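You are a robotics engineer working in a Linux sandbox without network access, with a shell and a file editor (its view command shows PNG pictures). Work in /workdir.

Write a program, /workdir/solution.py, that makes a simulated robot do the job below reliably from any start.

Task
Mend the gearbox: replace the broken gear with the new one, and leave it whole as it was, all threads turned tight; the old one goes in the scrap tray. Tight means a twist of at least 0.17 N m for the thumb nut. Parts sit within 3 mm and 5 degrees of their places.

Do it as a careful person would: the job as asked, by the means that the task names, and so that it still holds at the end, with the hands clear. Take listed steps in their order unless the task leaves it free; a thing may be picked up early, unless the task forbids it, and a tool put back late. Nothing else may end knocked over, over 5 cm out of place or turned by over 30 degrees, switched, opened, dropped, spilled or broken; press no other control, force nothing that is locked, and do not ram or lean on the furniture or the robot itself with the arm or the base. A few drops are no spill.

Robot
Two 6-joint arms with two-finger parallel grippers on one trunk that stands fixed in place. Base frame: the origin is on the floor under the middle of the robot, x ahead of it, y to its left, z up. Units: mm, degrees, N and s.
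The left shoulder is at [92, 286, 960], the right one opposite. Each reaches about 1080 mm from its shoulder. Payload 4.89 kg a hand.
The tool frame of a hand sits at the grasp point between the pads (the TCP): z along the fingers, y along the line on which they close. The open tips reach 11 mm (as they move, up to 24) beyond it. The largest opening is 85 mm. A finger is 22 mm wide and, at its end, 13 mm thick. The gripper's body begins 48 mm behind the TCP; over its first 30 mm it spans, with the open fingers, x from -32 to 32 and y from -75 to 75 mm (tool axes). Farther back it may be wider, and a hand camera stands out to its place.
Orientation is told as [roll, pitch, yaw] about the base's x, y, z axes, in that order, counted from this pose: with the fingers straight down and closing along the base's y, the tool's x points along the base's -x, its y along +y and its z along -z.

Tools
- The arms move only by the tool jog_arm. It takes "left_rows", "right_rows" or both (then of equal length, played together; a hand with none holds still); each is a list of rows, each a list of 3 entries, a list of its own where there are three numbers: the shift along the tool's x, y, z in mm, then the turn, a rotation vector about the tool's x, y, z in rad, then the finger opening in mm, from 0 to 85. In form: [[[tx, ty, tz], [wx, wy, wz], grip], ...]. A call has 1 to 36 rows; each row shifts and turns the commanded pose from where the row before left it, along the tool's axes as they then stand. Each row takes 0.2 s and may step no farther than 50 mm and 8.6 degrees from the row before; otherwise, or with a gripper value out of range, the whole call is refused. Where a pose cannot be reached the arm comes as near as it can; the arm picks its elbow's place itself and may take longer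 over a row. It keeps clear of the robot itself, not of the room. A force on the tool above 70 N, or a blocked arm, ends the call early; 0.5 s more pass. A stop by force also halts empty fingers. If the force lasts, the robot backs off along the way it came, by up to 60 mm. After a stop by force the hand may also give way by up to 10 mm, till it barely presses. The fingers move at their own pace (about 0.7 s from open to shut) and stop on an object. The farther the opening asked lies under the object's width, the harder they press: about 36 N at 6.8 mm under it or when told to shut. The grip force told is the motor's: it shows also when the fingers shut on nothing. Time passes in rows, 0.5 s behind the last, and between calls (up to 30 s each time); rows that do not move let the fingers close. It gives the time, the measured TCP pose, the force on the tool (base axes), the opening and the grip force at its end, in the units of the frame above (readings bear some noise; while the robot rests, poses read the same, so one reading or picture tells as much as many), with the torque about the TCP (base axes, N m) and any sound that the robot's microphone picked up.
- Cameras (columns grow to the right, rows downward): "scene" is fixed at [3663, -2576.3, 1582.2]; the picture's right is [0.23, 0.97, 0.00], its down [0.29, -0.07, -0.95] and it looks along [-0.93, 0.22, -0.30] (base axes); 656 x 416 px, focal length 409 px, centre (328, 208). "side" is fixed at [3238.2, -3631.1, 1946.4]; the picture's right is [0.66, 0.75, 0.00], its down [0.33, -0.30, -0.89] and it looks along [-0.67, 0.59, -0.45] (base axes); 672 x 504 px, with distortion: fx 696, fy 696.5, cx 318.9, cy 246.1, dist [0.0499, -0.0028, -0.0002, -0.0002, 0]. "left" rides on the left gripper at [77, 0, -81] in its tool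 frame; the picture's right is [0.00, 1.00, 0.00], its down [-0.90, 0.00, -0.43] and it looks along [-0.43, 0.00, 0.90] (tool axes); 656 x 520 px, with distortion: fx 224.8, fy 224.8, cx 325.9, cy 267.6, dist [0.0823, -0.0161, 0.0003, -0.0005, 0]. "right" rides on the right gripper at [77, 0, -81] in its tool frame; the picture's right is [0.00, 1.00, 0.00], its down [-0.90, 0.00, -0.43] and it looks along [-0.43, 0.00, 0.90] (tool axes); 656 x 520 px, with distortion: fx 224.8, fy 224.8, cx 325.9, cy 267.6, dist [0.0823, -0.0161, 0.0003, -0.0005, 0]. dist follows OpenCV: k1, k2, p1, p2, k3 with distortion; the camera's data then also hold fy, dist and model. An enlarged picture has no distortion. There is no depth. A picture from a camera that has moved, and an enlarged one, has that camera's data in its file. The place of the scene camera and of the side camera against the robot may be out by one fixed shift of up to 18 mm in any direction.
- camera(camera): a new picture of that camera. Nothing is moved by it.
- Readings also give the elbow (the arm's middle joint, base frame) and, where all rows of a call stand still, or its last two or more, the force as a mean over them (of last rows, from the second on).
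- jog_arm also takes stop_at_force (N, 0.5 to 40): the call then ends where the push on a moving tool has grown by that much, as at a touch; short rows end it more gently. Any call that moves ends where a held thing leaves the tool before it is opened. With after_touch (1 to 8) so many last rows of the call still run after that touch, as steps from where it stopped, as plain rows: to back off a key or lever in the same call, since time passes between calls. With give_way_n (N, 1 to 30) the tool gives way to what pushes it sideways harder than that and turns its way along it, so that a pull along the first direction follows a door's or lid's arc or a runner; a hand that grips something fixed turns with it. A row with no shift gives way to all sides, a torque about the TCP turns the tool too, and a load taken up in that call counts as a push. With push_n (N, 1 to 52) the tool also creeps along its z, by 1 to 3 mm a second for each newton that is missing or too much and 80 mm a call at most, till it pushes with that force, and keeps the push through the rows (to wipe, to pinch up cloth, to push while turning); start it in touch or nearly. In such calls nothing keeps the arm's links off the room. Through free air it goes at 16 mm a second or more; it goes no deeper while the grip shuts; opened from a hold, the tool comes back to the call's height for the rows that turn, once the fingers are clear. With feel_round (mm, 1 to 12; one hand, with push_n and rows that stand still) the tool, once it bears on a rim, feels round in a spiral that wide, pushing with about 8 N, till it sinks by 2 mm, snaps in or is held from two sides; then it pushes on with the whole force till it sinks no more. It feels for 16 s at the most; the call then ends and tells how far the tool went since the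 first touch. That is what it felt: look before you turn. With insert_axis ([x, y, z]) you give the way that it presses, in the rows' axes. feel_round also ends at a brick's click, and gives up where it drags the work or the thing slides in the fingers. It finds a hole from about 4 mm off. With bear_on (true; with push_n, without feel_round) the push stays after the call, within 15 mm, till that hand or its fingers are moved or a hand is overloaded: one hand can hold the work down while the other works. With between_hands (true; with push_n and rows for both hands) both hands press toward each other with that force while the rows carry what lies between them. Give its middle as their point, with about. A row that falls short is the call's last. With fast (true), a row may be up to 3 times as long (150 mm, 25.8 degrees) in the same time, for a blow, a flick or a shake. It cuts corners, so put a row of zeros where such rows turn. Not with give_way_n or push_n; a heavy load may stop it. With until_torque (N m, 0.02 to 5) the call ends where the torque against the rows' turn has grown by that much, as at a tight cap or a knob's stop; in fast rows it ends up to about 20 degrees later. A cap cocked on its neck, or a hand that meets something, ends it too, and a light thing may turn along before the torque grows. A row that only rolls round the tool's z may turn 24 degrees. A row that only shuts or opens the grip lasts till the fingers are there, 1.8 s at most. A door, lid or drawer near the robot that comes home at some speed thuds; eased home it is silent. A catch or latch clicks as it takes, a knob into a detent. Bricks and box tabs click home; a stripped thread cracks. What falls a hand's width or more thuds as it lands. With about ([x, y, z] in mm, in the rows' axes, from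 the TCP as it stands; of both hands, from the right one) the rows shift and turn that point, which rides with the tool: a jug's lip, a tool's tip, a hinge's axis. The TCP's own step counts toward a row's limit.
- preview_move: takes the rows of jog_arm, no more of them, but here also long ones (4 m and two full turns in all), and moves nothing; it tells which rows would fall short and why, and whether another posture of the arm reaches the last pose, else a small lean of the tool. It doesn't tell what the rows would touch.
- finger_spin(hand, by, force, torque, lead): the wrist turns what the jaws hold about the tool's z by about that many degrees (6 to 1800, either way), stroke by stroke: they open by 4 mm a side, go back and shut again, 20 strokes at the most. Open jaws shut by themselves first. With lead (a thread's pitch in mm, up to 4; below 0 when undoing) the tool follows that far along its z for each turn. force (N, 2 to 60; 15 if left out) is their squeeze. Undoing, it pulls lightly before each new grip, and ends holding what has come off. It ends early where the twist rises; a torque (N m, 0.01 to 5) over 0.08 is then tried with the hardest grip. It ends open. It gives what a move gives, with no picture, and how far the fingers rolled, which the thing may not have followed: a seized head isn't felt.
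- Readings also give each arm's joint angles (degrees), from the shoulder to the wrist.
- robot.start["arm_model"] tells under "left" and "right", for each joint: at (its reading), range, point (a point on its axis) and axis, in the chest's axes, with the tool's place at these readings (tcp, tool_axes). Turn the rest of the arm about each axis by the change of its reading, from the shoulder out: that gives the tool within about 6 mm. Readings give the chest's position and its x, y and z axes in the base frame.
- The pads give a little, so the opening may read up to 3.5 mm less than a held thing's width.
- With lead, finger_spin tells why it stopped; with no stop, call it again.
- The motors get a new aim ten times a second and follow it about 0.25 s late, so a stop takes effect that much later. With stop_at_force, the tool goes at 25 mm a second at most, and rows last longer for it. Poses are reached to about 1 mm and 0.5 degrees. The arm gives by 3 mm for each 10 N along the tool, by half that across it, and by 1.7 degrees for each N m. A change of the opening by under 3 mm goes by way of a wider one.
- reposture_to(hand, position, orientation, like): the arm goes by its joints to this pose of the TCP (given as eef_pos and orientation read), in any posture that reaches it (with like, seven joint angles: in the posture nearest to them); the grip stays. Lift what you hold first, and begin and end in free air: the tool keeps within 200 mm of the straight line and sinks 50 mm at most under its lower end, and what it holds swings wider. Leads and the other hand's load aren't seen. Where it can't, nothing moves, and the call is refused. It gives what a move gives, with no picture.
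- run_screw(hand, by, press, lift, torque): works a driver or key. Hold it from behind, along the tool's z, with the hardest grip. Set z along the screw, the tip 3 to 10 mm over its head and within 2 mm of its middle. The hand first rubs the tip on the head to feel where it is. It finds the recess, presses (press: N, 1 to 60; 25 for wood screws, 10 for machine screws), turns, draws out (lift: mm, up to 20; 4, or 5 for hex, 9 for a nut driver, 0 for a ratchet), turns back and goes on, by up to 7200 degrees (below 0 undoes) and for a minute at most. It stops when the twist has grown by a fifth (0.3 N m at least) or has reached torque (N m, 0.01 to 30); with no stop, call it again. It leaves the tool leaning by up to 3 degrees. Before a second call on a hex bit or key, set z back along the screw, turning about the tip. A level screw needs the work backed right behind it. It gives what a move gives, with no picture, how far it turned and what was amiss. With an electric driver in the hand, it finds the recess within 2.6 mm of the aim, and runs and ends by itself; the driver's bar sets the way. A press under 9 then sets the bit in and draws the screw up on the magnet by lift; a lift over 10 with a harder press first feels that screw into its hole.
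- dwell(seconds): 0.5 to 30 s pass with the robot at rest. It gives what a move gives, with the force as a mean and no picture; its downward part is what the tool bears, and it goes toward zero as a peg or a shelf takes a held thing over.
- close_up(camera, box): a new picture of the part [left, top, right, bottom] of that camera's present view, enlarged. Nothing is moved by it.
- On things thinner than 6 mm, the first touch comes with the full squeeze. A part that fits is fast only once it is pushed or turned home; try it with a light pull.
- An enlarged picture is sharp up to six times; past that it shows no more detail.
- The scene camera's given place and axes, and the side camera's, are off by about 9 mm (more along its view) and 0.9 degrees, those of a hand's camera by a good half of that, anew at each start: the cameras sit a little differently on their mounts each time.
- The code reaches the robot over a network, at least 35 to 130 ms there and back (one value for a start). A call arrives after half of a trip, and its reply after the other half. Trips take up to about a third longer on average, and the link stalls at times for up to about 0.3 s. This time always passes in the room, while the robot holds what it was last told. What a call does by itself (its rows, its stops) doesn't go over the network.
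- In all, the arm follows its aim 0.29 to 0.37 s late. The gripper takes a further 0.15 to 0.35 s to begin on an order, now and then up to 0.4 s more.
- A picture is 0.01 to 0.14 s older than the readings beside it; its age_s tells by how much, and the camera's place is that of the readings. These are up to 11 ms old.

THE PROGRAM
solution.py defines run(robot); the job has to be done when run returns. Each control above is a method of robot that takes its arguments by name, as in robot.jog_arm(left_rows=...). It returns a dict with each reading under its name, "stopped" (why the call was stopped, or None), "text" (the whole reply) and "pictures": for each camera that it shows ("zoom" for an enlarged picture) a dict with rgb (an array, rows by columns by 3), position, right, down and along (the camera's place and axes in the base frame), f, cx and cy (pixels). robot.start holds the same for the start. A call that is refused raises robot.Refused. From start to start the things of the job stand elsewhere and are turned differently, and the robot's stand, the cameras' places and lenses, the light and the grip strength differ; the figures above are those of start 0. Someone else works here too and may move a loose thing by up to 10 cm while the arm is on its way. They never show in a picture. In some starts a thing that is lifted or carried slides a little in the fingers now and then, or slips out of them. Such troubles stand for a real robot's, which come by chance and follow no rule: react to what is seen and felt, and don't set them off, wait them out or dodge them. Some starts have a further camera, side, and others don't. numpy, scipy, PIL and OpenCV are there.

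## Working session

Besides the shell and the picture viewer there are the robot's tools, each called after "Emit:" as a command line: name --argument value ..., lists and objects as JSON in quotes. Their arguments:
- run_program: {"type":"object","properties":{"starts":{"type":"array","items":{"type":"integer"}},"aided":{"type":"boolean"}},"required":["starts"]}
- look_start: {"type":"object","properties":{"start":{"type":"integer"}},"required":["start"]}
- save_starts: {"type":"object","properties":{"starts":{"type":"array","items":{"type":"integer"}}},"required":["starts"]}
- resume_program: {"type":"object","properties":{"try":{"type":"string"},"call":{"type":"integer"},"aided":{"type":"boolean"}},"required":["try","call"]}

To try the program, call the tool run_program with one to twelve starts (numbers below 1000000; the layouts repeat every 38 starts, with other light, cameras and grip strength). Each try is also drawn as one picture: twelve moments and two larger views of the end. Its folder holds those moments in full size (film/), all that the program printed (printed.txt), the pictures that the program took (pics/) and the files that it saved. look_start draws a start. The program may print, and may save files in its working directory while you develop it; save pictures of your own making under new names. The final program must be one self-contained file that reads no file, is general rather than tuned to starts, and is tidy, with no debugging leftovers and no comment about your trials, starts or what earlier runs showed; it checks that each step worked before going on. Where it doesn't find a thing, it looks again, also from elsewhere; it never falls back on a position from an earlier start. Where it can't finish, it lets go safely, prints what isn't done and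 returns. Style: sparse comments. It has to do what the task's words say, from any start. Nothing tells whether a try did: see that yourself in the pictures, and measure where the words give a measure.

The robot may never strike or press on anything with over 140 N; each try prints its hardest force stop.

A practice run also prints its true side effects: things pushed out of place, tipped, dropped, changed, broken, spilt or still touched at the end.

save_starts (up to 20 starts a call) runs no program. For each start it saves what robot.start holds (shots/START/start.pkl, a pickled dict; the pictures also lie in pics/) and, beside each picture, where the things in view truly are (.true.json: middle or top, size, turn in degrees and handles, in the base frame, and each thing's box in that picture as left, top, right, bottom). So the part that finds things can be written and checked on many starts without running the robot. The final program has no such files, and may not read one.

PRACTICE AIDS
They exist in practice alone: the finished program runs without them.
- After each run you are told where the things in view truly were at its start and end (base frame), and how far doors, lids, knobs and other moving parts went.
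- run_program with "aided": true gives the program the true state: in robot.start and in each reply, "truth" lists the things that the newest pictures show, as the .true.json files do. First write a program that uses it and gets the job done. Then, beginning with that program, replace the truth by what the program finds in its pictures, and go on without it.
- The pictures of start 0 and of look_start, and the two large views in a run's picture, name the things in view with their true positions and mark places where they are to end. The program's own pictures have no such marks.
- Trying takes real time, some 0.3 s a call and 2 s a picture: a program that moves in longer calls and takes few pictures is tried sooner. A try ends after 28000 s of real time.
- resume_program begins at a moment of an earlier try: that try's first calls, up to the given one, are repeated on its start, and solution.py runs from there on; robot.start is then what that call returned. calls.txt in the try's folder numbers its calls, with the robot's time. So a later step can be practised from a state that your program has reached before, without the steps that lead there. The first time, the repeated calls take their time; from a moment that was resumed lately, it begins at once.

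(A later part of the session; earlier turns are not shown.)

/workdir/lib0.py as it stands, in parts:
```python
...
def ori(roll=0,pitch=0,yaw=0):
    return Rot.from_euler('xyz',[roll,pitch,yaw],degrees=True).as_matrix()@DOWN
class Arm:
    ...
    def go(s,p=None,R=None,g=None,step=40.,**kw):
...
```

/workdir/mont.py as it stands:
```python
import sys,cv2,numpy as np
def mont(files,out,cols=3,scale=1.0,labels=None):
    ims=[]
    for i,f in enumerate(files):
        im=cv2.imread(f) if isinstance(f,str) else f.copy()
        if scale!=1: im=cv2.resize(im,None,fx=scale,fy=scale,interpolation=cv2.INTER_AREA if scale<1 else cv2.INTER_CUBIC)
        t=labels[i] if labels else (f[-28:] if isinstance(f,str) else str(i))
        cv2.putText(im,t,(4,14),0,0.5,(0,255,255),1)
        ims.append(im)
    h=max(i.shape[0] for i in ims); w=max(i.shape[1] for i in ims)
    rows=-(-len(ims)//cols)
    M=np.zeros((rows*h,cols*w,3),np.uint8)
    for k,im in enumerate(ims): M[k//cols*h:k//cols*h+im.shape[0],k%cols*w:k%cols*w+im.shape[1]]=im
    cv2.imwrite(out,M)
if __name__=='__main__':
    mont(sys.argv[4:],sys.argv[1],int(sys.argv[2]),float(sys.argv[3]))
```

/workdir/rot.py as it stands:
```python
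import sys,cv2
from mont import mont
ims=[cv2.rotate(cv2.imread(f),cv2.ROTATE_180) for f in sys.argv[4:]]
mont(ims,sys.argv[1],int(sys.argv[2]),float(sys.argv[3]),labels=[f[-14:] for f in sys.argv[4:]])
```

View /workdir/v/a.png

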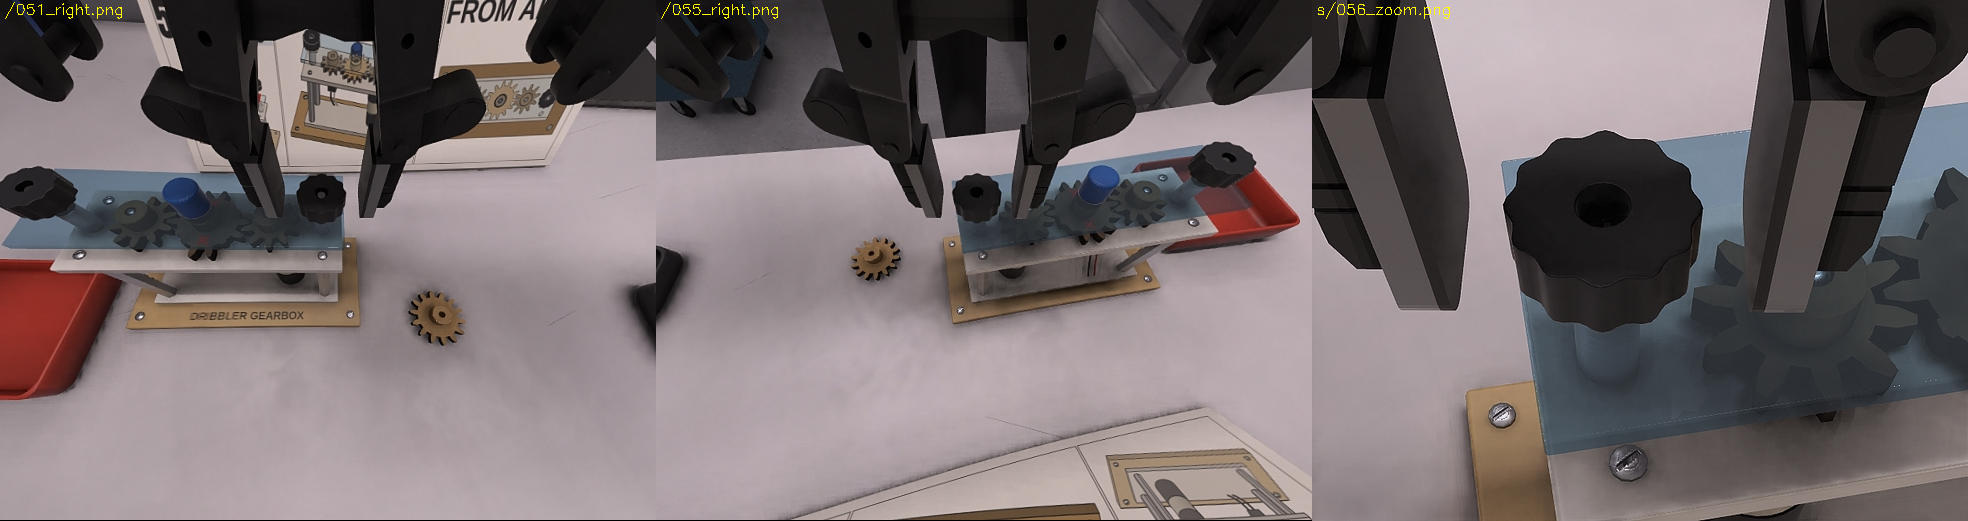

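```bash
cd /workdir; cat >> lib0.py <<'E'
def show(o,side='right'):
    print(o['time_s'],o[side+'_eef_pos'],o[side+'_orientation'],'F',o[side+'_ft_force'],'M',o[side+'_moment'],'w',o[side+'_gripper_width'],o[side+'_grip_force'],o['stopped'])
    ex={k:v for k,v in o.items() if not k.startswith(('left_','right_','chest','time','text','pictures','truth','stopped','left joints','right joints'))}
    if ex: print('     ',ex)
def sync(a,o):
    a.p=np.array(o[a.side+'_eef_pos'],float); a.R=ori(*o[a.side+'_orientation'])
def proj(pic,P):
    d=np.array(P)-pic['position']; z=d@pic['along']
    return np.array([pic['cx']+pic['f']*(d@pic['right'])/z,pic['cy']+pic['f']*(d@pic['down'])/z])
def zoom(robot,pic,P,half,cam='right'):
    u=proj(pic,P); r=pic['f']*half/((np.array(P)-pic['position'])@pic['along'])
    return robot.close_up(camera=cam,box=[int(max(0,u[0]-r)),int(max(0,u[1]-r*.79)),int(min(656,u[0]+r)),int(min(520,u[1]+r*.79))])
E
cat lib0.py > solution.py; cat >> solution.py <<'E'
def run(robot):
    a=Arm(robot,'right')
    for i in range(3):
        o=robot.finger_spin(hand='right',by=-1800,lead=-1.0,force=20);show(o)
        print(o['text'][-400:])
        o2=robot.close_up(camera='right',box=[246,250,406,380])
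        print([t for t in o2['truth'] if 'nut' in t['name']])
        if o['right_gripper_width']<28: break
E
```

```text
(no output)
```

Emit:
resume_program --try "005_start7" --call 45 --aided true

```text
start 7: the program ran to its end; ended at 241 s after 4 calls; force stops 0; side effects: gb nut1 is still touched; picture: runs/006_start7/film.png
truly, at the start (base frame, mm): small gear middle [790.0, 36.0, 842.0], turned -72.0 degrees; small gear middle [790.0, -37.0, 842.0], turned -72.0 degrees; new gear middle [752.0, -170.0, 747.0], turned -177.0 degrees; gear cover middle [790.0, 0.0, 860.0], turned -90.0 degrees; thumb nut middle [790.0, 68.0, 862.0], turned -90.0 degrees; thumb nut middle [790.0, -68.0, 862.0], turned -90.0 degrees; broken gear middle [790.0, 0.0, 842.0], turned -90.0 degrees; scrap top [747.0, 183.0, 744.0], turned -91.0 degrees; scrap tray middle [747.0, 183.0, 754.0], turned -91.0 degrees; orange ball middle [747.0, -378.0, 765.0], turned 169.0 degrees; ball dish middle [747.0, -378.0, 749.0], turned -94.0 degrees
truly, at the end (base frame, mm): small gear middle [790.0, 36.0, 842.0], turned -72.0 degrees; small gear middle [790.0, -37.0, 842.0], turned -72.0 degrees; new gear middle [752.0, -170.0, 747.0], turned -177.0 degrees; gear cover middle [790.0, 0.0, 860.0], turned -90.0 degrees; thumb nut middle [790.0, 68.0, 862.0], turned -90.0 degrees; thumb nut middle [790.0, -68.0, 873.0], turned 81.0 degrees; broken gear middle [790.0, 0.0, 842.0], turned -90.0 degrees; scrap top [747.0, 183.0, 744.0], turned -91.0 degrees; leaflet middle [1024.0, -121.0, 873.0], turned -89.0 degrees; scrap tray middle [747.0, 183.0, 754.0], turned -91.0 degrees; orange ball middle [747.0, -378.0, 765.0], turned 169.0 degrees; ball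 dish middle [747.0, -378.0, 749.0], turned -94.0 degrees
176.6 [789.9, -68.5, 887.3] [-0.5, -0.2, 169.8] F [0.1, -0.1, -0.3] M [-0.01, -0.01, 0.0] w 37.2 0.0 None
      {'fingers rolled': -720.0, 'strokes': 5}
0.2, 169.8]
right_ft_force: [0.1, -0.1, -0.3]
right_mean force: [-0.02, -0.18, 0.18]
right_moment: [-0.01, -0.01, 0.0]
right_gripper_width: 37.2
right_grip_force: 0.0
right_joint angles: [16.0, 49.2, 0.0, 56.9, 106.1, 89.4, -153.8]
right_elbow: [365.5, -321.4, 1236.6]
chest position: [0.0, 0.0, 960.0]
chest axes: [[1.0, 0.0, 0.0], [0.0, 1.0, 0.0], [0.0, 0.0, 1.0]]
fingers rolled: -720.0
strokes: 5
[{'name': 'thumb nut', 'centre': [790.0, 68.0, 862.0], 'size': [25.0, 25.0, 13.0], 'yaw': -90.0, 'tilt': 0, 'foot_top_z': [855.0, 868.0]}, {'name': 'thumb nut', 'centre': [790.0, -68.0, 866.0], 'size': [25.0, 25.0, 13.0], 'yaw': 81.0, 'tilt': 0, 'foot_top_z': [860.0, 873.0]}]
240.4 [790.0, -68.2, 894.1] [-0.4, -0.2, 169.6] F [-0.6, -0.6, 0.2] M [0.03, -0.02, 0.0] w 24.6 44.5 it has come off its thread and is still held
      {'fingers rolled': -720.0, 'strokes': 5}
ht_ft_force: [-0.6, -0.6, 0.2]
right_moment: [0.03, -0.02, 0.0]
right_gripper_width: 24.6
right_grip_force: 44.5
right_joint angles: [16.1, 49.0, 0.0, 56.2, 105.2, 89.5, -153.6]
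right_elbow: [365.6, -325.6, 1239.6]
chest position: [0.0, 0.0, 960.0]
chest axes: [[1.0, 0.0, 0.0], [0.0, 1.0, 0.0], [0.0, 0.0, 1.0]]
fingers rolled: -720.0
strokes: 5
stopped: it has come off its thread and is still held
[{'name': 'thumb nut', 'centre': [790.0, 68.0, 862.0], 'size': [25.0, 25.0, 13.0], 'yaw': -90.0, 'tilt': 0, 'foot_top_z': [855.0, 868.0]}, {'name': 'thumb nut', 'centre': [790.0, -68.0, 873.0], 'size': [25.0, 25.0, 13.0], 'yaw': 81.0, 'tilt': 1, 'foot_top_z': [866.0, 880.0]}]
```

```bash
cd /workdir; cat lib0.py > solution.py; cat >> solution.py <<'E'
def fine(a,p,R=None,g=None,**kw):
    o=a.go(p,R,g,**kw); return o
def truth(o,n): print([(t['centre'],t['yaw'],t['tilt'],t['foot_top_z']) for t in o['truth'] if n in t['name']])
def inhand(robot):
    return robot.close_up(camera='right',box=[246,250,406,380])
def run(robot):
    a=Arm(robot,'right'); a.g=0
    a.go([790,-68,920],ori(0,0,170))
    inhand(robot)
    a.go([790,-68,920],ori(0,0,85));a.go([790,-68,920],ori(0,0,0))
    a.go([680,-150,920]); a.go([680,-150,775])
    o=a.go([680,-150,755],stop_at_force=3);show(o);sync(a,o)
    a.go(g=40);a.go(a.p+[0,0,40]);o=inhand(robot);truth(o,'nut')
    a.go([680,-150,920]);a.go([790,68,920],g=40);a.go([790,68,881])
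    for i in range(4):
        o=robot.finger_spin(hand='right',by=-1800,lead=-1.0,force=20);show(o)
        if o['right_gripper_width']<28: break
    sync(a,o);a.g=0
    a.go(a.p+[0,0,25]);a.go(None,ori(0,0,85));a.go(None,ori(0,0,0))
    a.go([680,100,920]); a.go([680,100,775])
    o=a.go([680,100,755],stop_at_force=3);show(o);sync(a,o)
    a.go(g=40);a.go(a.p+[0,0,40]);o=inhand(robot);truth(o,'nut')
    a.go([680,100,920],g=85)
    a.go([790,0,930])
    p=robot.camera(camera='right')['pictures']['right']
    zoom(robot,p,[790,0,855],95);zoom(robot,p,[790,68,855],30)
    a.go([790,0,920],g=32);a.go([790,0,880]);show(a.go(g=0));show(a.go(g=0))
    o=inhand(robot)
    show(a.go([790,0,920],step=10))
    p=robot.camera(camera='right')['pictures']['right']
    truth(o,'cover')
    a.go([680,0,920]);a.go([680,0,780])
    o=a.go([680,0,755],stop_at_force=3);show(o);sync(a,o)
    a.go(g=32);a.go(a.p+[0,0,40]);a.go([680,0,850],g=85)
    o=robot.camera(camera='right');truth(o,'cover');p=o['pictures']['right']
    zoom(robot,p,[680,0,744],95)
    a.go([680,0,930]);a.go([800,0,920])
    p=robot.camera(camera='right')['pictures']['right']
    zoom(robot,p,[790,0,845],95)
    zoom(robot,p,[790,0,845],60)
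    a.go([790,0,920],g=30);a.go([790,0,865]);show(a.go(g=0));show(a.go(g=0))
    o=inhand(robot)
    show(a.go([790,0,900],step=10));o=inhand(robot);truth(o,'gear')
    a.go([747,183,900]);a.go([747,183,790])
    o=a.go([747,183,755],stop_at_force=3);show(o);sync(a,o)
    a.go(g=32);a.go([747,183,900]);a.go([800,0,920],g=85)
    o=robot.camera(camera='right');p=o['pictures']['right'];truth(o,'gear')
    zoom(robot,p,[790,0,845],60)
    a.go([690,0,950],ori(0,-35,0))
    a.go([690,0,880],ori(0,-62,0))
    p=robot.camera(camera='right')['pictures']['right']
    zoom(robot,p,[790,0,850],95)
    zoom(robot,p,[790,68,850],30)
    zoom(robot,p,[790,0,845],30)
E
```

```text
(no output)
```

Emit:
resume_program --try "006_start7" --call 49 --aided true

```text
start 7: the program ran to its end; ended at 494 s after 71 calls; force stops 0; side effects: none; picture: runs/007_start7/film.png
truly, at the start (base frame, mm): small gear middle [790.0, 36.0, 842.0], turned -72.0 degrees; small gear middle [790.0, -37.0, 842.0], turned -72.0 degrees; new gear middle [752.0, -170.0, 747.0], turned -177.0 degrees; gear cover middle [790.0, 0.0, 860.0], turned -90.0 degrees; thumb nut middle [790.0, 68.0, 862.0], turned -90.0 degrees; thumb nut middle [790.0, -68.0, 862.0], turned -90.0 degrees; broken gear middle [790.0, 0.0, 842.0], turned -90.0 degrees; scrap top [747.0, 183.0, 744.0], turned -91.0 degrees; scrap tray middle [747.0, 183.0, 754.0], turned -91.0 degrees; orange ball middle [747.0, -378.0, 765.0], turned 169.0 degrees; ball dish middle [747.0, -378.0, 749.0], turned -94.0 degrees
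truly, at the end (base frame, mm): small gear middle [790.0, 36.0, 842.0], turned -72.0 degrees; small gear middle [790.0, -37.0, 842.0], turned -72.0 degrees; new gear middle [752.0, -170.0, 747.0], turned -177.0 degrees; gear cover middle [681.0, 1.0, 749.0], turned -90.0 degrees; thumb nut middle [680.0, 100.0, 746.0], turned 90.0 degrees; thumb nut middle [680.0, -151.0, 746.0], turned -90.0 degrees; broken gear middle [749.0, 172.0, 751.0], turned -90.0 degrees; scrap top [747.0, 183.0, 744.0], turned -91.0 degrees; scrap tray middle [747.0, 183.0, 754.0], turned -91.0 degrees; leaflet middle [1024.0, -121.0, 873.0], turned -89.0 degrees; orange ball middle [747.0, -378.0, 765.0], turned 169.0 degrees; ball dish middle [747.0, -378.0, 749.0], turned -94.0 degrees
 0.3] w 29.7 None []
right goal [790.   0. 865.] at [789.1, -0.3, 865.9] [0.0, 0.1, 0.2] F [-0.1, -0.5, 0.1] w 29.7 None []
right goal [790.   0. 865.] at [789.1, -0.4, 865.6] [0.0, 0.1, 0.2] F [-0.5, 0.2, 0.6] w 16.2 None []
477.2 [789.1, -0.4, 865.6] [0.0, 0.1, 0.2] F [-0.5, 0.2, 0.6] M [0.0, -0.01, 0.01] w 16.2 45.1 None
right goal [790.   0. 865.] at [789.1, -0.4, 865.6] [0.0, 0.1, 0.2] F [-1.0, -0.4, 0.8] w 16.2 None []
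478.2 [789.1, -0.4, 865.6] [0.0, 0.1, 0.2] F [-1.0, -0.4, 0.8] M [0.01, 0.01, -0.02] w 16.2 44.6 None
right goal [790.   0. 900.] at [789.9, -0.7, 900.1] [0.0, 0.1, 0.2] F [0.4, -0.3, -0.1] w 16.2 None []
479.8 [789.9, -0.7, 900.1] [0.0, 0.1, 0.2] F [0.4, -0.3, -0.1] M [0.04, 0.01, -0.03] w 16.2 45.0 None
[([790.0, 36.0, 842.0], -72.0, 0, [835.0, 850.0]), ([790.0, -37.0, 842.0], -72.0, 0, [835.0, 850.0]), ([752.0, -170.0, 747.0], -177.0, 0, [740.0, 755.0]), ([681.0, 1.0, 749.0], -90.0, 0, [740.0, 758.0]), ([791.0, -1.0, 877.0], -90.0, 0, [870.0, 885.0])]
right goal [747. 183. 900.] at [748.1, 172.1, 900.1] [0.3, -0.3, 0.1] F [0.0, -0.5, 0.7] w 16.2 None []
right goal [747. 183. 790.] at [748.7, 172.4, 788.6] [0.3, -0.3, 0.1] F [-0.8, 0.3, 0.3] w 16.2 None []
right goal [747. 183. 755.] at [748.5, 172.1, 774.6] [0.3, -0.3, 0.1] F [0.1, 0.4, -0.4] w 16.2 stopped in row 1 (right hand): the force on the tool changed by as much as was asked; the commanded pose now lies on the row's line, as far along as the tool got []
484.9 [748.5, 172.1, 774.6] [0.3, -0.3, 0.1] F [0.1, 0.4, -0.4] M [0.02, -0.02, -0.03] w 16.2 45.1 stopped in row 1 (right hand): the force on the tool changed by as much as was asked; the commanded pose now lies on the row's line, as far along as the tool got
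right goal [748.5 172.1 774.6] at [748.5, 172.1, 774.6] [0.3, -0.3, 0.1] F [-0.5, 0.4, 0.3] w 31.8 None []
right goal [747. 183. 900.] at [746.1, 180.6, 889.2] [0.4, -0.6, 0.1] F [0.0, 1.2, 0.3] w 31.8 None []
right goal [800.   0. 920.] at [798.7, -2.2, 909.1] [0.8, -0.5, 0.2] F [0.5, 0.0, -0.4] w 85.3 None []
[([790.0, 36.0, 842.0], -72.0, 0, [835.0, 850.0]), ([790.0, -37.0, 842.0], -72.0, 0, [835.0, 850.0]), ([752.0, -170.0, 747.0], -177.0, 0, [740.0, 755.0]), ([681.0, 1.0, 749.0], -90.0, 0, [740.0, 758.0]), ([749.0, 172.0, 751.0], -90.0, 0, [744.0, 759.0])]
right goal [690.   0. 950.] at [688.6, -2.5, 939.3] [0.4, -35.2, -0.2] F [-0.1, 0.8, -0.3] w 85.3 None []
right goal [690.   0. 880.] at [688.5, -1.5, 869.2] [0.3, -61.9, -0.3] F [-0.1, -0.4, 0.1] w 85.3 None []
```

```bash
cd /workdir; cut -c1-200 runs/007_start7/printed.txt | head -64; P=runs/007_start7/pics; ls $P/*.png; Z=($P/*zoom.png); python3 rot.py v/a.png 3 1 ${Z[@]:0:6}; python3 rot.py v/b.png 3 1 ${Z[@]:6:9}
```

```text
right goal [790. -68. 920.] at [789.6, -67.8, 920.7] [-0.1, 0.2, 170.2] F [0.1, -0.1, -0.3] w 24.4 None []
right goal [790. -68. 920.] at [790.1, -67.9, 919.8] [-0.1, 0.1, 85.0] F [0.7, -0.6, 0.0] w 24.4 None []
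right goal [790. -68. 920.] at [790.1, -67.8, 919.5] [-0.2, 0.1, 0.0] F [-0.6, 0.4, -0.2] w 24.4 None []
right goal [ 680. -150.  920.] at [679.6, -150.7, 919.6] [-0.2, 0.1, -0.1] F [-0.2, 0.2, -0.7] w 24.4 None []
right goal [ 680. -150.  775.] at [680.1, -151.0, 775.3] [-0.2, 0.0, -0.1] F [0.4, 0.7, -0.5] w 24.4 None []
right goal [ 680. -150.  755.] at [680.0, -150.9, 767.0] [-0.2, 0.1, -0.1] F [-0.1, -0.5, 0.9] w 24.4 stopped in row 1 (right hand): the force on the tool changed by as much as was asked; the commande
248.6 [680.0, -150.9, 767.0] [-0.2, 0.1, -0.1] F [-0.1, -0.5, 0.9] M [-0.04, -0.02, -0.03] w 24.4 44.5 stopped in row 1 (right hand): the force on the tool changed by as much as was asked; the command
right goal [ 680.  -150.9  767. ] at [679.9, -150.9, 767.0] [-0.2, 0.1, -0.1] F [0.0, -0.9, 0.0] w 40.5 None []
right goal [ 680.  -150.9  807. ] at [679.2, -150.3, 807.2] [-0.2, 0.0, -0.1] F [0.3, -0.7, -0.1] w 40.5 None []
[([790.0, 68.0, 862.0], -90.0, 0, [855.0, 868.0]), ([680.0, -151.0, 746.0], -90.0, 0, [740.0, 753.0])]
right goal [ 680. -150.  920.] at [679.2, -150.4, 920.4] [-0.2, 0.0, -0.1] F [0.0, 0.2, 0.6] w 40.5 None []
right goal [790.  68. 920.] at [788.5, 69.5, 921.0] [-0.3, 0.1, -0.1] F [0.3, 0.1, -0.6] w 40.5 None []
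right goal [790.  68. 881.] at [789.2, 68.4, 882.7] [-0.2, 0.1, -0.1] F [0.1, 0.7, 0.5] w 40.5 None []
325.0 [789.7, 67.4, 884.4] [-0.5, -0.1, 180.0] F [0.6, 0.6, -0.1] M [0.01, 0.01, 0.02] w 37.1 0.1 None
      {'fingers rolled': -900.0, 'strokes': 6}
390.5 [790.2, 67.5, 886.1] [-0.1, -0.3, -179.5] F [-0.7, -0.4, 0.0] M [-0.02, 0.01, 0.01] w 37.1 0.0 None
      {'fingers rolled': -720.0, 'strokes': 5}
437.2 [790.3, 67.6, 892.2] [0.5, -0.3, -179.6] F [0.3, 0.0, 0.0] M [-0.03, -0.01, 0.01] w 24.6 44.6 it has come off its thread and is still held
      {'fingers rolled': -540.0, 'strokes': 4}
right goal [790.3  67.6 917.2] at [790.5, 67.6, 916.6] [0.5, -0.3, -179.6] F [0.2, -0.2, 0.3] w 24.6 None []
right goal [790.3  67.6 917.2] at [790.6, 67.8, 918.0] [0.3, 0.0, 85.3] F [0.1, -0.9, -0.3] w 24.6 None []
right goal [790.3  67.6 917.2] at [790.4, 67.4, 917.3] [0.2, 0.0, 0.2] F [-0.5, -0.3, -0.2] w 24.6 None []
right goal [680. 100. 920.] at [679.1, 99.4, 921.0] [0.2, 0.0, 0.2] F [0.8, -0.9, 0.2] w 24.6 None []
right goal [680. 100. 775.] at [680.5, 99.3, 775.4] [0.2, 0.0, 0.2] F [0.5, 0.9, 0.7] w 24.6 None []
right goal [680. 100. 755.] at [679.9, 99.8, 766.4] [0.2, 0.1, 0.2] F [-0.8, -0.1, 1.7] w 24.6 stopped in row 1 (right hand): the force on the tool changed by as much as was asked; the commanded pose 
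448.5 [679.9, 99.8, 766.4] [0.2, 0.1, 0.2] F [-0.8, -0.1, 1.7] M [-0.01, -0.01, -0.01] w 24.6 44.9 stopped in row 1 (right hand): the force on the tool changed by as much as was asked; the commanded p
right goal [679.9  99.8 766.4] at [679.9, 99.8, 766.4] [0.2, 0.1, 0.2] F [0.4, -0.4, 1.1] w 40.4 None []
right goal [679.9  99.8 806.4] at [680.8, 99.3, 806.1] [0.2, 0.0, 0.2] F [-0.6, -0.8, -0.4] w 40.4 None []
[([680.0, 100.0, 746.0], 90.0, 0, [740.0, 753.0]), ([680.0, -151.0, 746.0], -90.0, 0, [740.0, 753.0])]
right goal [680. 100. 920.] at [680.4, 101.2, 919.7] [-0.2, 0.2, 0.2] F [0.6, -0.7, -0.1] w 85.2 None []
right goal [790.   0. 930.] at [789.6, 0.4, 929.5] [-0.1, 0.3, 0.2] F [0.6, -0.3, 1.1] w 85.2 None []
right goal [790.   0. 920.] at [789.3, -0.0, 919.6] [0.3, 0.0, 0.2] F [0.0, 0.2, 0.1] w 32.3 None []
right goal [790.   0. 880.] at [788.9, -0.8, 879.3] [0.2, 0.1, 0.2] F [0.8, 0.1, 0.4] w 32.3 None []
right goal [790.   0. 880.] at [788.9, -0.9, 879.8] [0.2, 0.0, 0.1] F [0.4, -0.2, 1.6] w 16.0 None []
458.7 [788.9, -0.9, 879.8] [0.2, 0.0, 0.1] F [0.4, -0.2, 1.6] M [-0.08, -0.02, -0.01] w 16.0 45.3 None
right goal [790.   0. 880.] at [788.9, -0.9, 879.8] [0.2, 0.0, 0.2] F [0.4, -1.1, 1.6] w 16.0 None []
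459.7 [788.9, -0.9, 879.8] [0.2, 0.0, 0.2] F [0.4, -1.1, 1.6] M [-0.05, -0.02, 0.02] w 16.0 44.4 None
right goal [790.   0. 920.] at [789.8, -0.5, 921.0] [0.2, 0.1, 0.2] F [0.3, 0.1, -0.6] w 16.0 None []
461.3 [789.8, -0.5, 921.0] [0.2, 0.1, 0.2] F [0.3, 0.1, -0.6] M [-0.02, -0.04, 0.01] w 16.0 45.1 None
[([790.0, -1.0, 860.0], -90.0, 0, [851.0, 869.0])]
right goal [680.   0. 920.] at [679.1, 0.1, 919.3] [0.2, 0.0, 0.1] F [0.3, -0.7, -0.1] w 16.0 None []
right goal [680.   0. 780.] at [679.6, 0.6, 780.5] [0.3, 0.0, 0.2] F [-0.3, -0.2, -0.3] w 16.0 None []
right goal [680.   0. 755.] at [679.3, 0.5, 768.5] [0.2, 0.1, 0.2] F [0.1, 0.4, 0.4] w 16.0 stopped in row 1 (right hand): the force on the tool changed by as much as was asked; the commanded pose now
465.8 [679.3, 0.5, 768.5] [0.2, 0.1, 0.2] F [0.1, 0.4, 0.4] M [0.04, -0.02, 0.01] w 16.0 44.9 stopped in row 1 (right hand): the force on the tool changed by as much as was asked; the commanded pose n
right goal [6.793e+02 5.000e-01 7.685e+02] at [679.2, 0.5, 768.4] [0.2, 0.1, 0.2] F [0.0, 1.2, 0.2] w 32.5 None []
right goal [6.793e+02 5.000e-01 8.085e+02] at [679.7, 0.6, 808.8] [0.2, 0.0, 0.2] F [0.1, 0.0, 0.1] w 32.5 None []
right goal [680.   0. 850.] at [680.8, -0.1, 850.6] [0.0, 0.1, 0.2] F [0.0, 0.3, -0.3] w 85.0 None []
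[([681.0, 1.0, 749.0], -90.0, 0, [740.0, 758.0])]
right goal [680.   0. 930.] at [681.0, -1.2, 929.3] [0.0, 0.1, 0.2] F [0.2, -0.4, -0.1] w 85.0 None []
right goal [800.   0. 920.] at [799.8, -0.2, 920.3] [0.0, 0.2, 0.2] F [0.0, 0.5, 0.6] w 85.0 None []
right goal [790.   0. 920.] at [790.1, -0.2, 920.7] [0.0, 0.1, 0.2] F [-0.1, 0.5, 0.3] w 29.7 None []
right goal [790.   0. 865.] at [789.1, -0.3, 865.9] [0.0, 0.1, 0.2] F [-0.1, -0.5, 0.1] w 29.7 None []
right goal [790.   0. 865.] at [789.1, -0.4, 865.6] [0.0, 0.1, 0.2] F [-0.5, 0.2, 0.6] w 16.2 None []
477.2 [789.1, -0.4, 865.6] [0.0, 0.1, 0.2] F [-0.5, 0.2, 0.6] M [0.0, -0.01, 0.01] w 16.2 45.1 None
right goal [790.   0. 865.] at [789.1, -0.4, 865.6] [0.0, 0.1, 0.2] F [-1.0, -0.4, 0.8] w 16.2 None []
478.2 [789.1, -0.4, 865.6] [0.0, 0.1, 0.2] F [-1.0, -0.4, 0.8] M [0.01, 0.01, -0.02] w 16.2 44.6 None
right goal [790.   0. 900.] at [789.9, -0.7, 900.1] [0.0, 0.1, 0.2] F [0.4, -0.3, -0.1] w 16.2 None []
479.8 [789.9, -0.7, 900.1] [0.0, 0.1, 0.2] F [0.4, -0.3, -0.1] M [0.04, 0.01, -0.03] w 16.2 45.0 None
[([790.0, 36.0, 842.0], -72.0, 0, [835.0, 850.0]), ([790.0, -37.0, 842.0], -72.0, 0, [835.0, 850.0]), ([752.0, -170.0, 747.0], -177.0, 0, [740.0, 755.0]), ([681.0, 1.0, 749.0], -90.0, 0, [740.0, 758.0
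right goal [747. 183. 900.] at [748.1, 172.1, 900.1] [0.3, -0.3, 0.1] F [0.0, -0.5, 0.7] w 16.2 None []
right goal [747. 183. 790.] at [748.7, 172.4, 788.6] [0.3, -0.3, 0.1] F [-0.8, 0.3, 0.3] w 16.2 None []
right goal [747. 183. 755.] at [748.5, 172.1, 774.6] [0.3, -0.3, 0.1] F [0.1, 0.4, -0.4] w 16.2 stopped in row 1 (right hand): the force on the tool changed by as much as was asked; the commanded pose
484.9 [748.5, 172.1, 774.6] [0.3, -0.3, 0.1] F [0.1, 0.4, -0.4] M [0.02, -0.02, -0.03] w 16.2 45.1 stopped in row 1 (right hand): the force on the tool changed by as much as was asked; the commanded p
right goal [748.5 172.1 774.6] at [748.5, 172.1, 774.6] [0.3, -0.3, 0.1] F [-0.5, 0.4, 0.3] w 31.8 None []
runs/007_start7/pics/061_zoom.png
runs/007_start7/pics/063_zoom.png
runs/007_start7/pics/072_zoom.png
runs/007_start7/pics/090_zoom.png
runs/007_start7/pics/093_right.png
runs/007_start7/pics/094_zoom.png
runs/007_start7/pics/095_zoom.png
runs/007_start7/pics/100_zoom.png
runs/007_start7/pics/103_right.png
runs/007_start7/pics/110_right.png
runs/007_start7/pics/111_zoom.png
runs/007_start7/pics/114_right.png
runs/007_start7/pics/115_zoom.png
runs/007_start7/pics/116_zoom.png
runs/007_start7/pics/121_zoom.png
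runs/007_start7/pics/123_zoom.png
runs/007_start7/pics/131_right.png
runs/007_start7/pics/132_zoom.png
runs/007_start7/pics/135_right.png
runs/007_start7/pics/136_zoom.png
runs/007_start7/pics/137_zoom.png
runs/007_start7/pics/138_zoom.png
```

View /workdir/v/a.png

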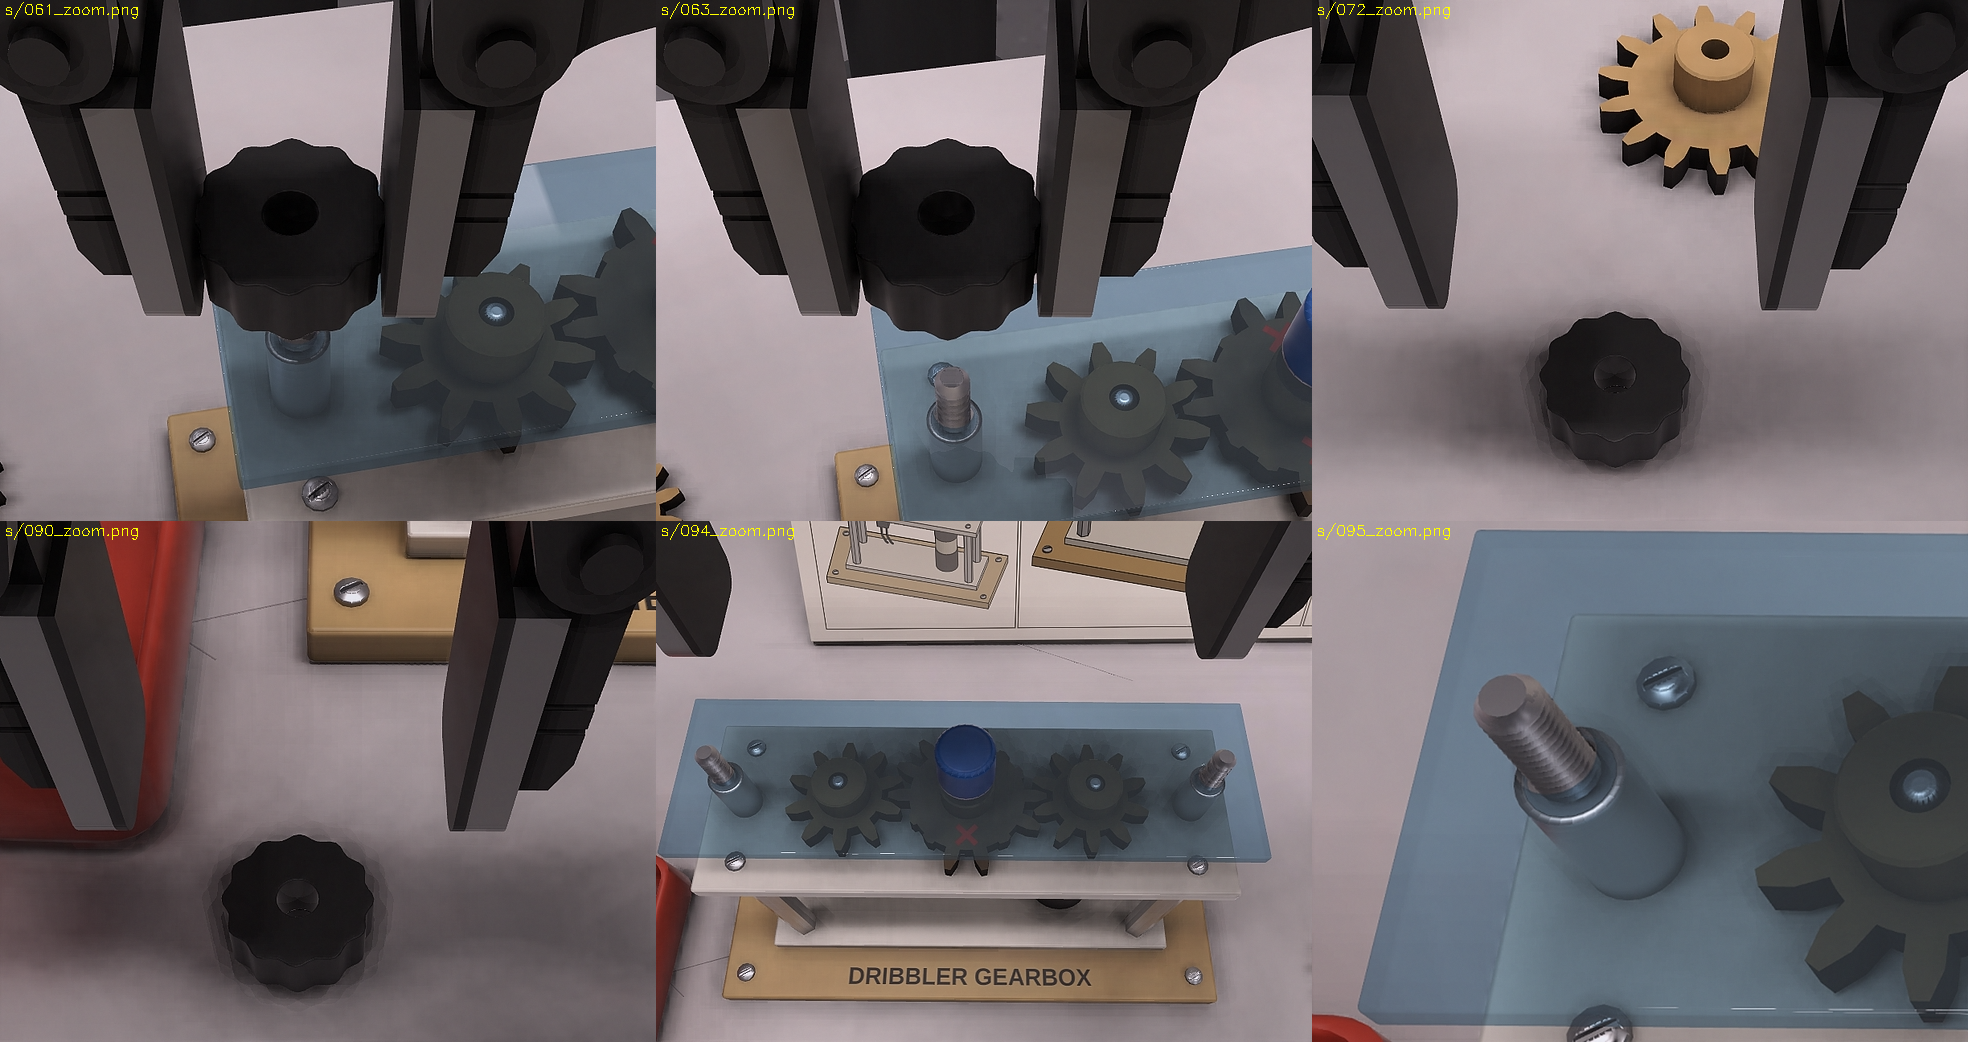

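View /workdir/v/b.png

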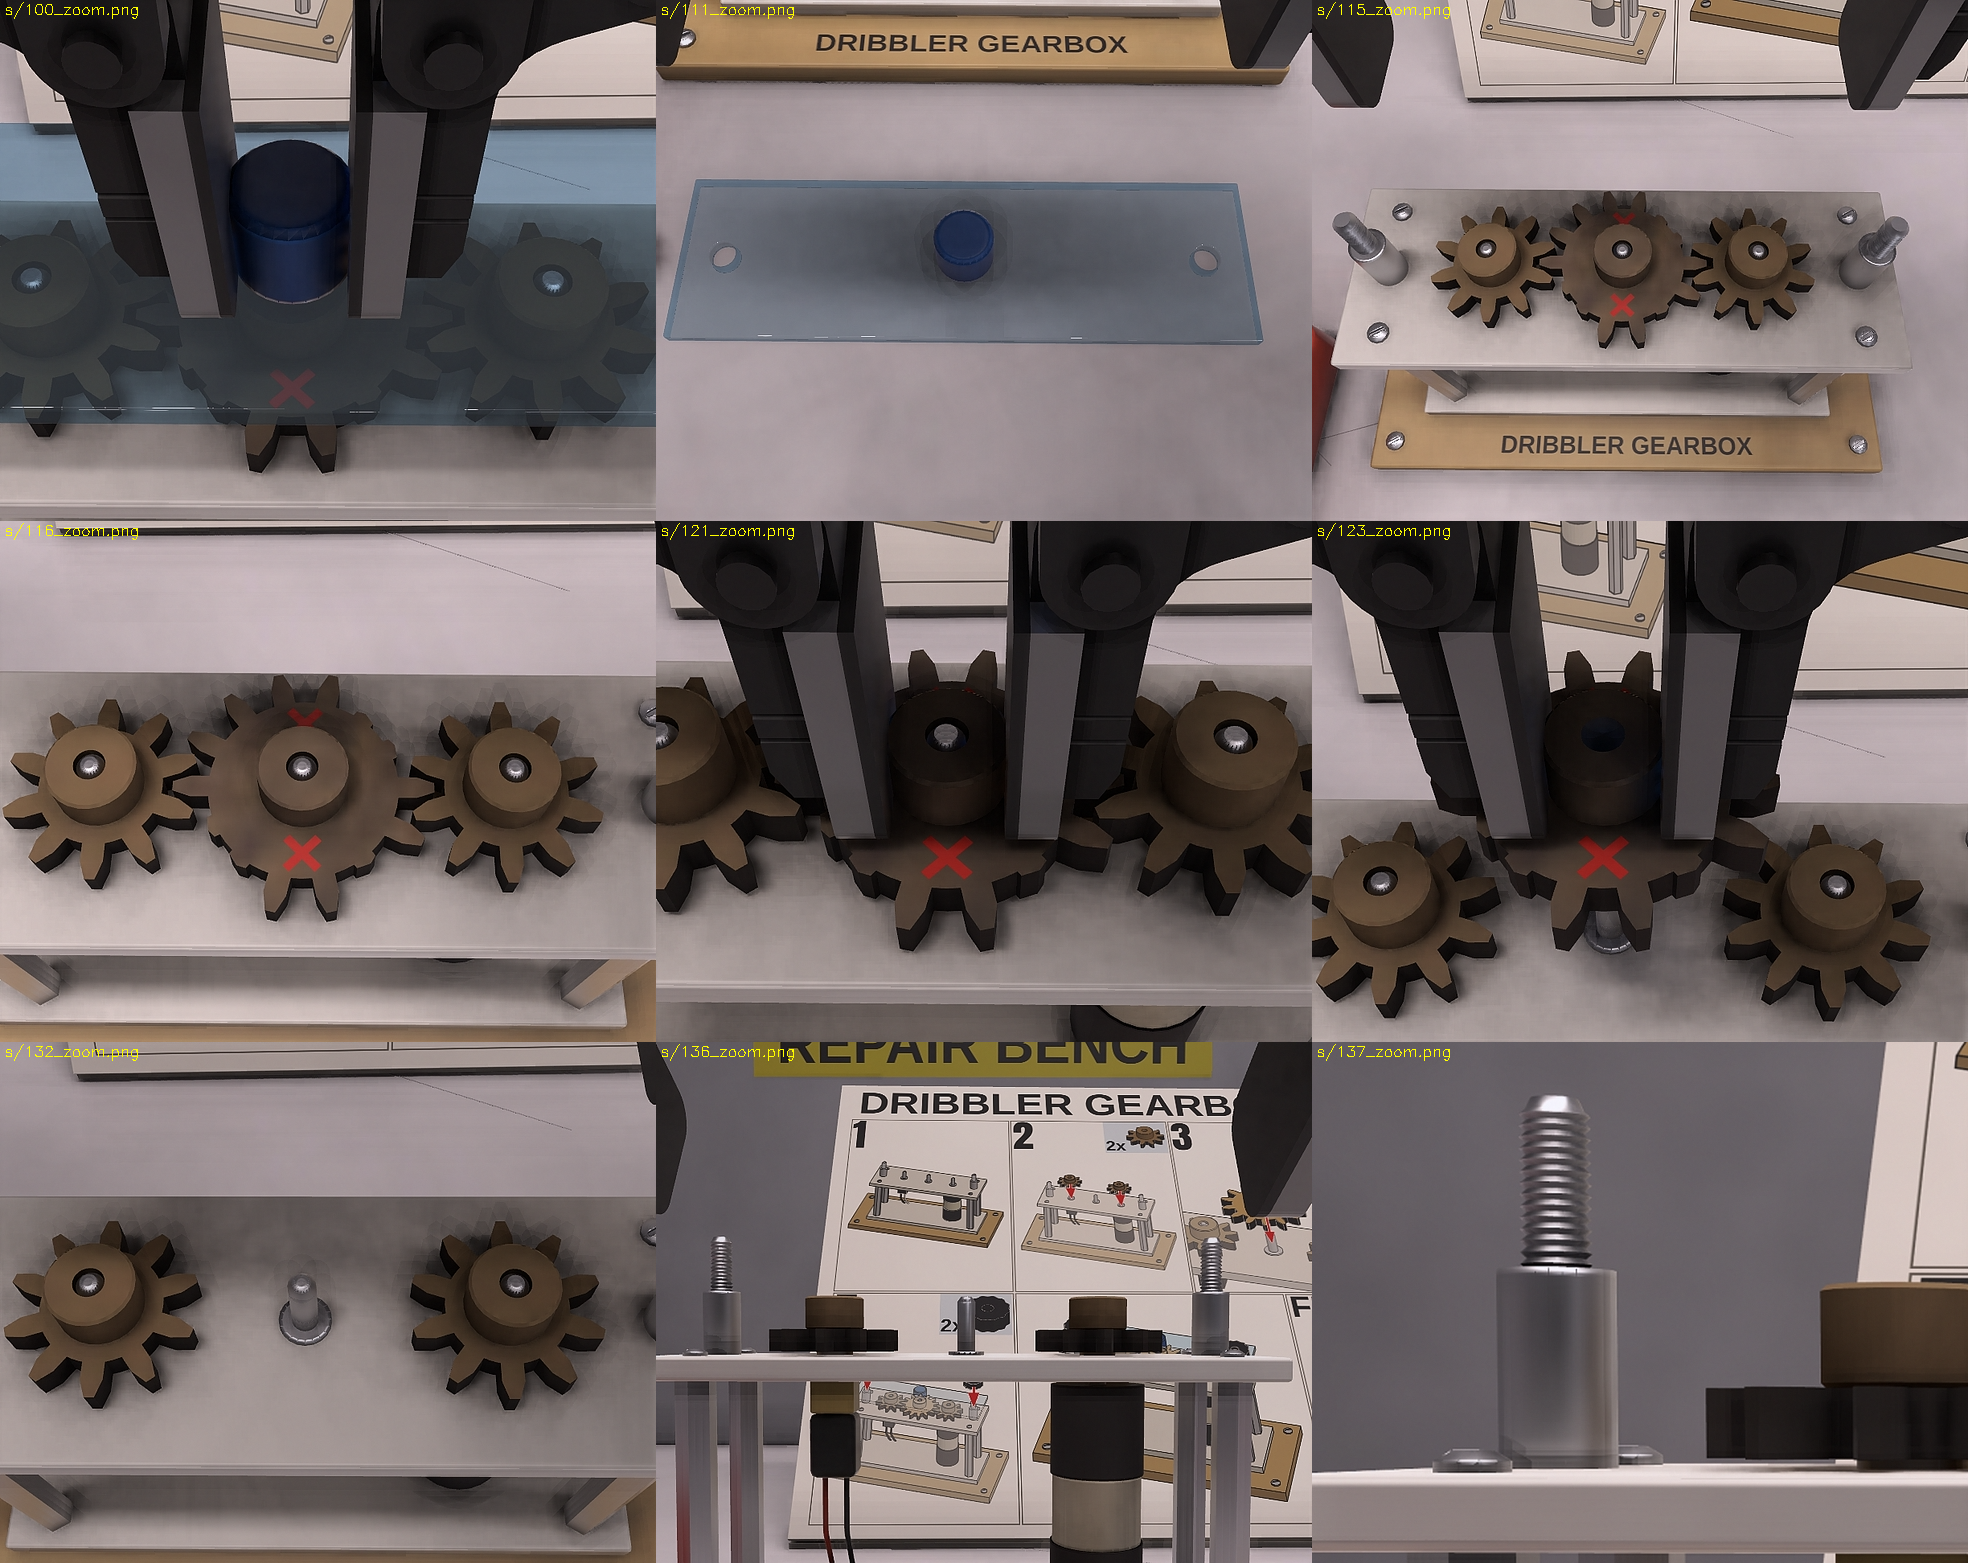

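```bash
cd /workdir; tail -3 runs/007_start7/calls.txt; cat > lib1.py <<'E'
import numpy as np, cv2, math, pickle
from scipy.spatial.transform import Rotation as Rot
np.set_printoptions(suppress=True,precision=2)
DOWN=np.diag([-1.,1.,-1.])
def ori(roll=0,pitch=0,yaw=0):
    return Rot.from_euler('xyz',[roll,pitch,yaw],degrees=True).as_matrix()@DOWN
class Arm:
    def __init__(s,robot,side,g=85.):
        s.r=robot; s.side=side; s.take(robot.start); s.g=g
    def take(s,o):
        s.last=o; s.p=np.array(o[s.side+'_eef_pos'],float); s.R=ori(*o[s.side+'_orientation']); return o
    def go(s,p=None,R=None,g=None,step=40.,quiet=False,**kw):
        p=s.p if p is None else np.array(p,float); R=s.R if R is None else R; g=s.g if g is None else g
        rv=Rot.from_matrix(s.R.T@R).as_rotvec()
        n=max(1,int(math.ceil(np.linalg.norm(p-s.p)/step)),int(math.ceil(np.degrees(np.linalg.norm(rv))/8)))
        rows=[];Rc=s.R.copy()
        for i in range(n):
            rows.append([list(map(float,Rc.T@(p-s.p)/n)),list(map(float,rv/n)),float(g)])
            Rc=Rc@Rot.from_rotvec(rv/n).as_matrix()
        for i in range(0,n,36):
            o=s.r.jog_arm(**{s.side+'_rows':rows[i:i+36]},**kw)
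        s.g=g;s.take(o)
        if not quiet: print(o['time_s'],'goal',p,'err',s.p-p,o[s.side+'_orientation'],'F',o[s.side+'_ft_force'],'M',o[s.side+'_moment'],'w',o[s.side+'_gripper_width'],(o['stopped'] or '')[:60])
        return o
def show(o,side='right'):
    print(o['time_s'],o[side+'_eef_pos'],o[side+'_orientation'],'F',o[side+'_ft_force'],'M',o[side+'_moment'],'w',o[side+'_gripper_width'],o[side+'_grip_force'],o['stopped'])
    ex={k:v for k,v in o.items() if not k.startswith(('left_','right_','chest','time','text','pictures','truth','stopped','left joints','right joints'))}
    if ex: print('     ',ex)
def proj(pic,P):
    d=np.array(P)-pic['position']; z=d@pic['along']
    return np.array([pic['cx']+pic['f']*(d@pic['right'])/z,pic['cy']+pic['f']*(d@pic['down'])/z])
def zoom(robot,pic,P,half,cam='right'):
    u=proj(pic,P); r=pic['f']*half/((np.array(P)-pic['position'])@pic['along'])
    return robot.close_up(camera=cam,box=[int(max(0,u[0]-r)),int(max(0,u[1]-r*.79)),int(min(656,u[0]+r)),int(min(520,u[1]+r*.79))])
def truth(o,n): print([(t['centre'],t['yaw'],t['tilt'],t['foot_top_z']) for t in o['truth'] if n in t['name']])
def inhand(robot):
    return robot.close_up(camera='right',box=[246,250,406,380])
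E
cat lib1.py > solution.py; cat >> solution.py <<'E'
def run(robot):
    a=Arm(robot,'right')
    R0=ori(0,0,0);R1=ori(0,0,-9.86)
    a.go([690,0,950],R0);a.go([752,-170,950],R1,g=35)
    a.go([752,-170,790],R1);a.go([752,-170,780],R1);a.go([752,-170,771],R1);a.go(g=0)
    o=inhand(robot);truth(o,'new gear')
    a.go([752,-170,900],R1);a.go([790,0,900],R0)
    o=inhand(robot);truth(o,'new gear')
    for dx,dy,dyaw in ((0,0,0),(.7,0,0),(-.7,0,0),(0,.7,0),(0,-.7,0),(1.4,0,0),(0,1.4,0),(2,0,0),(0,0,4),(0,0,8),(0,0,12),(0,0,0)):
        print('---',dx,dy,dyaw)
        R=ori(0,0,dyaw)
        a.go([790+dx,dy,892],R);a.go([790+dx,dy,888],R);a.go([790+dx,dy,884],R)
        a.go([790+dx,dy,862],R,stop_at_force=5,step=2)
        if (dx,dy,dyaw)!=(0,0,0): a.go(a.p+[0,0,20])
        else:
            o=inhand(robot);truth(o,'gear')
            if a.last['time_s']<robot.start['time_s']+60: a.go(a.p+[0,0,20])
    a.go(g=30);a.go([790,0,920],R0);o=inhand(robot);truth(o,'gear')
E
```

```text
118 493.3 s close_up
119 493.4 s close_up
120 493.5 s close_up
```

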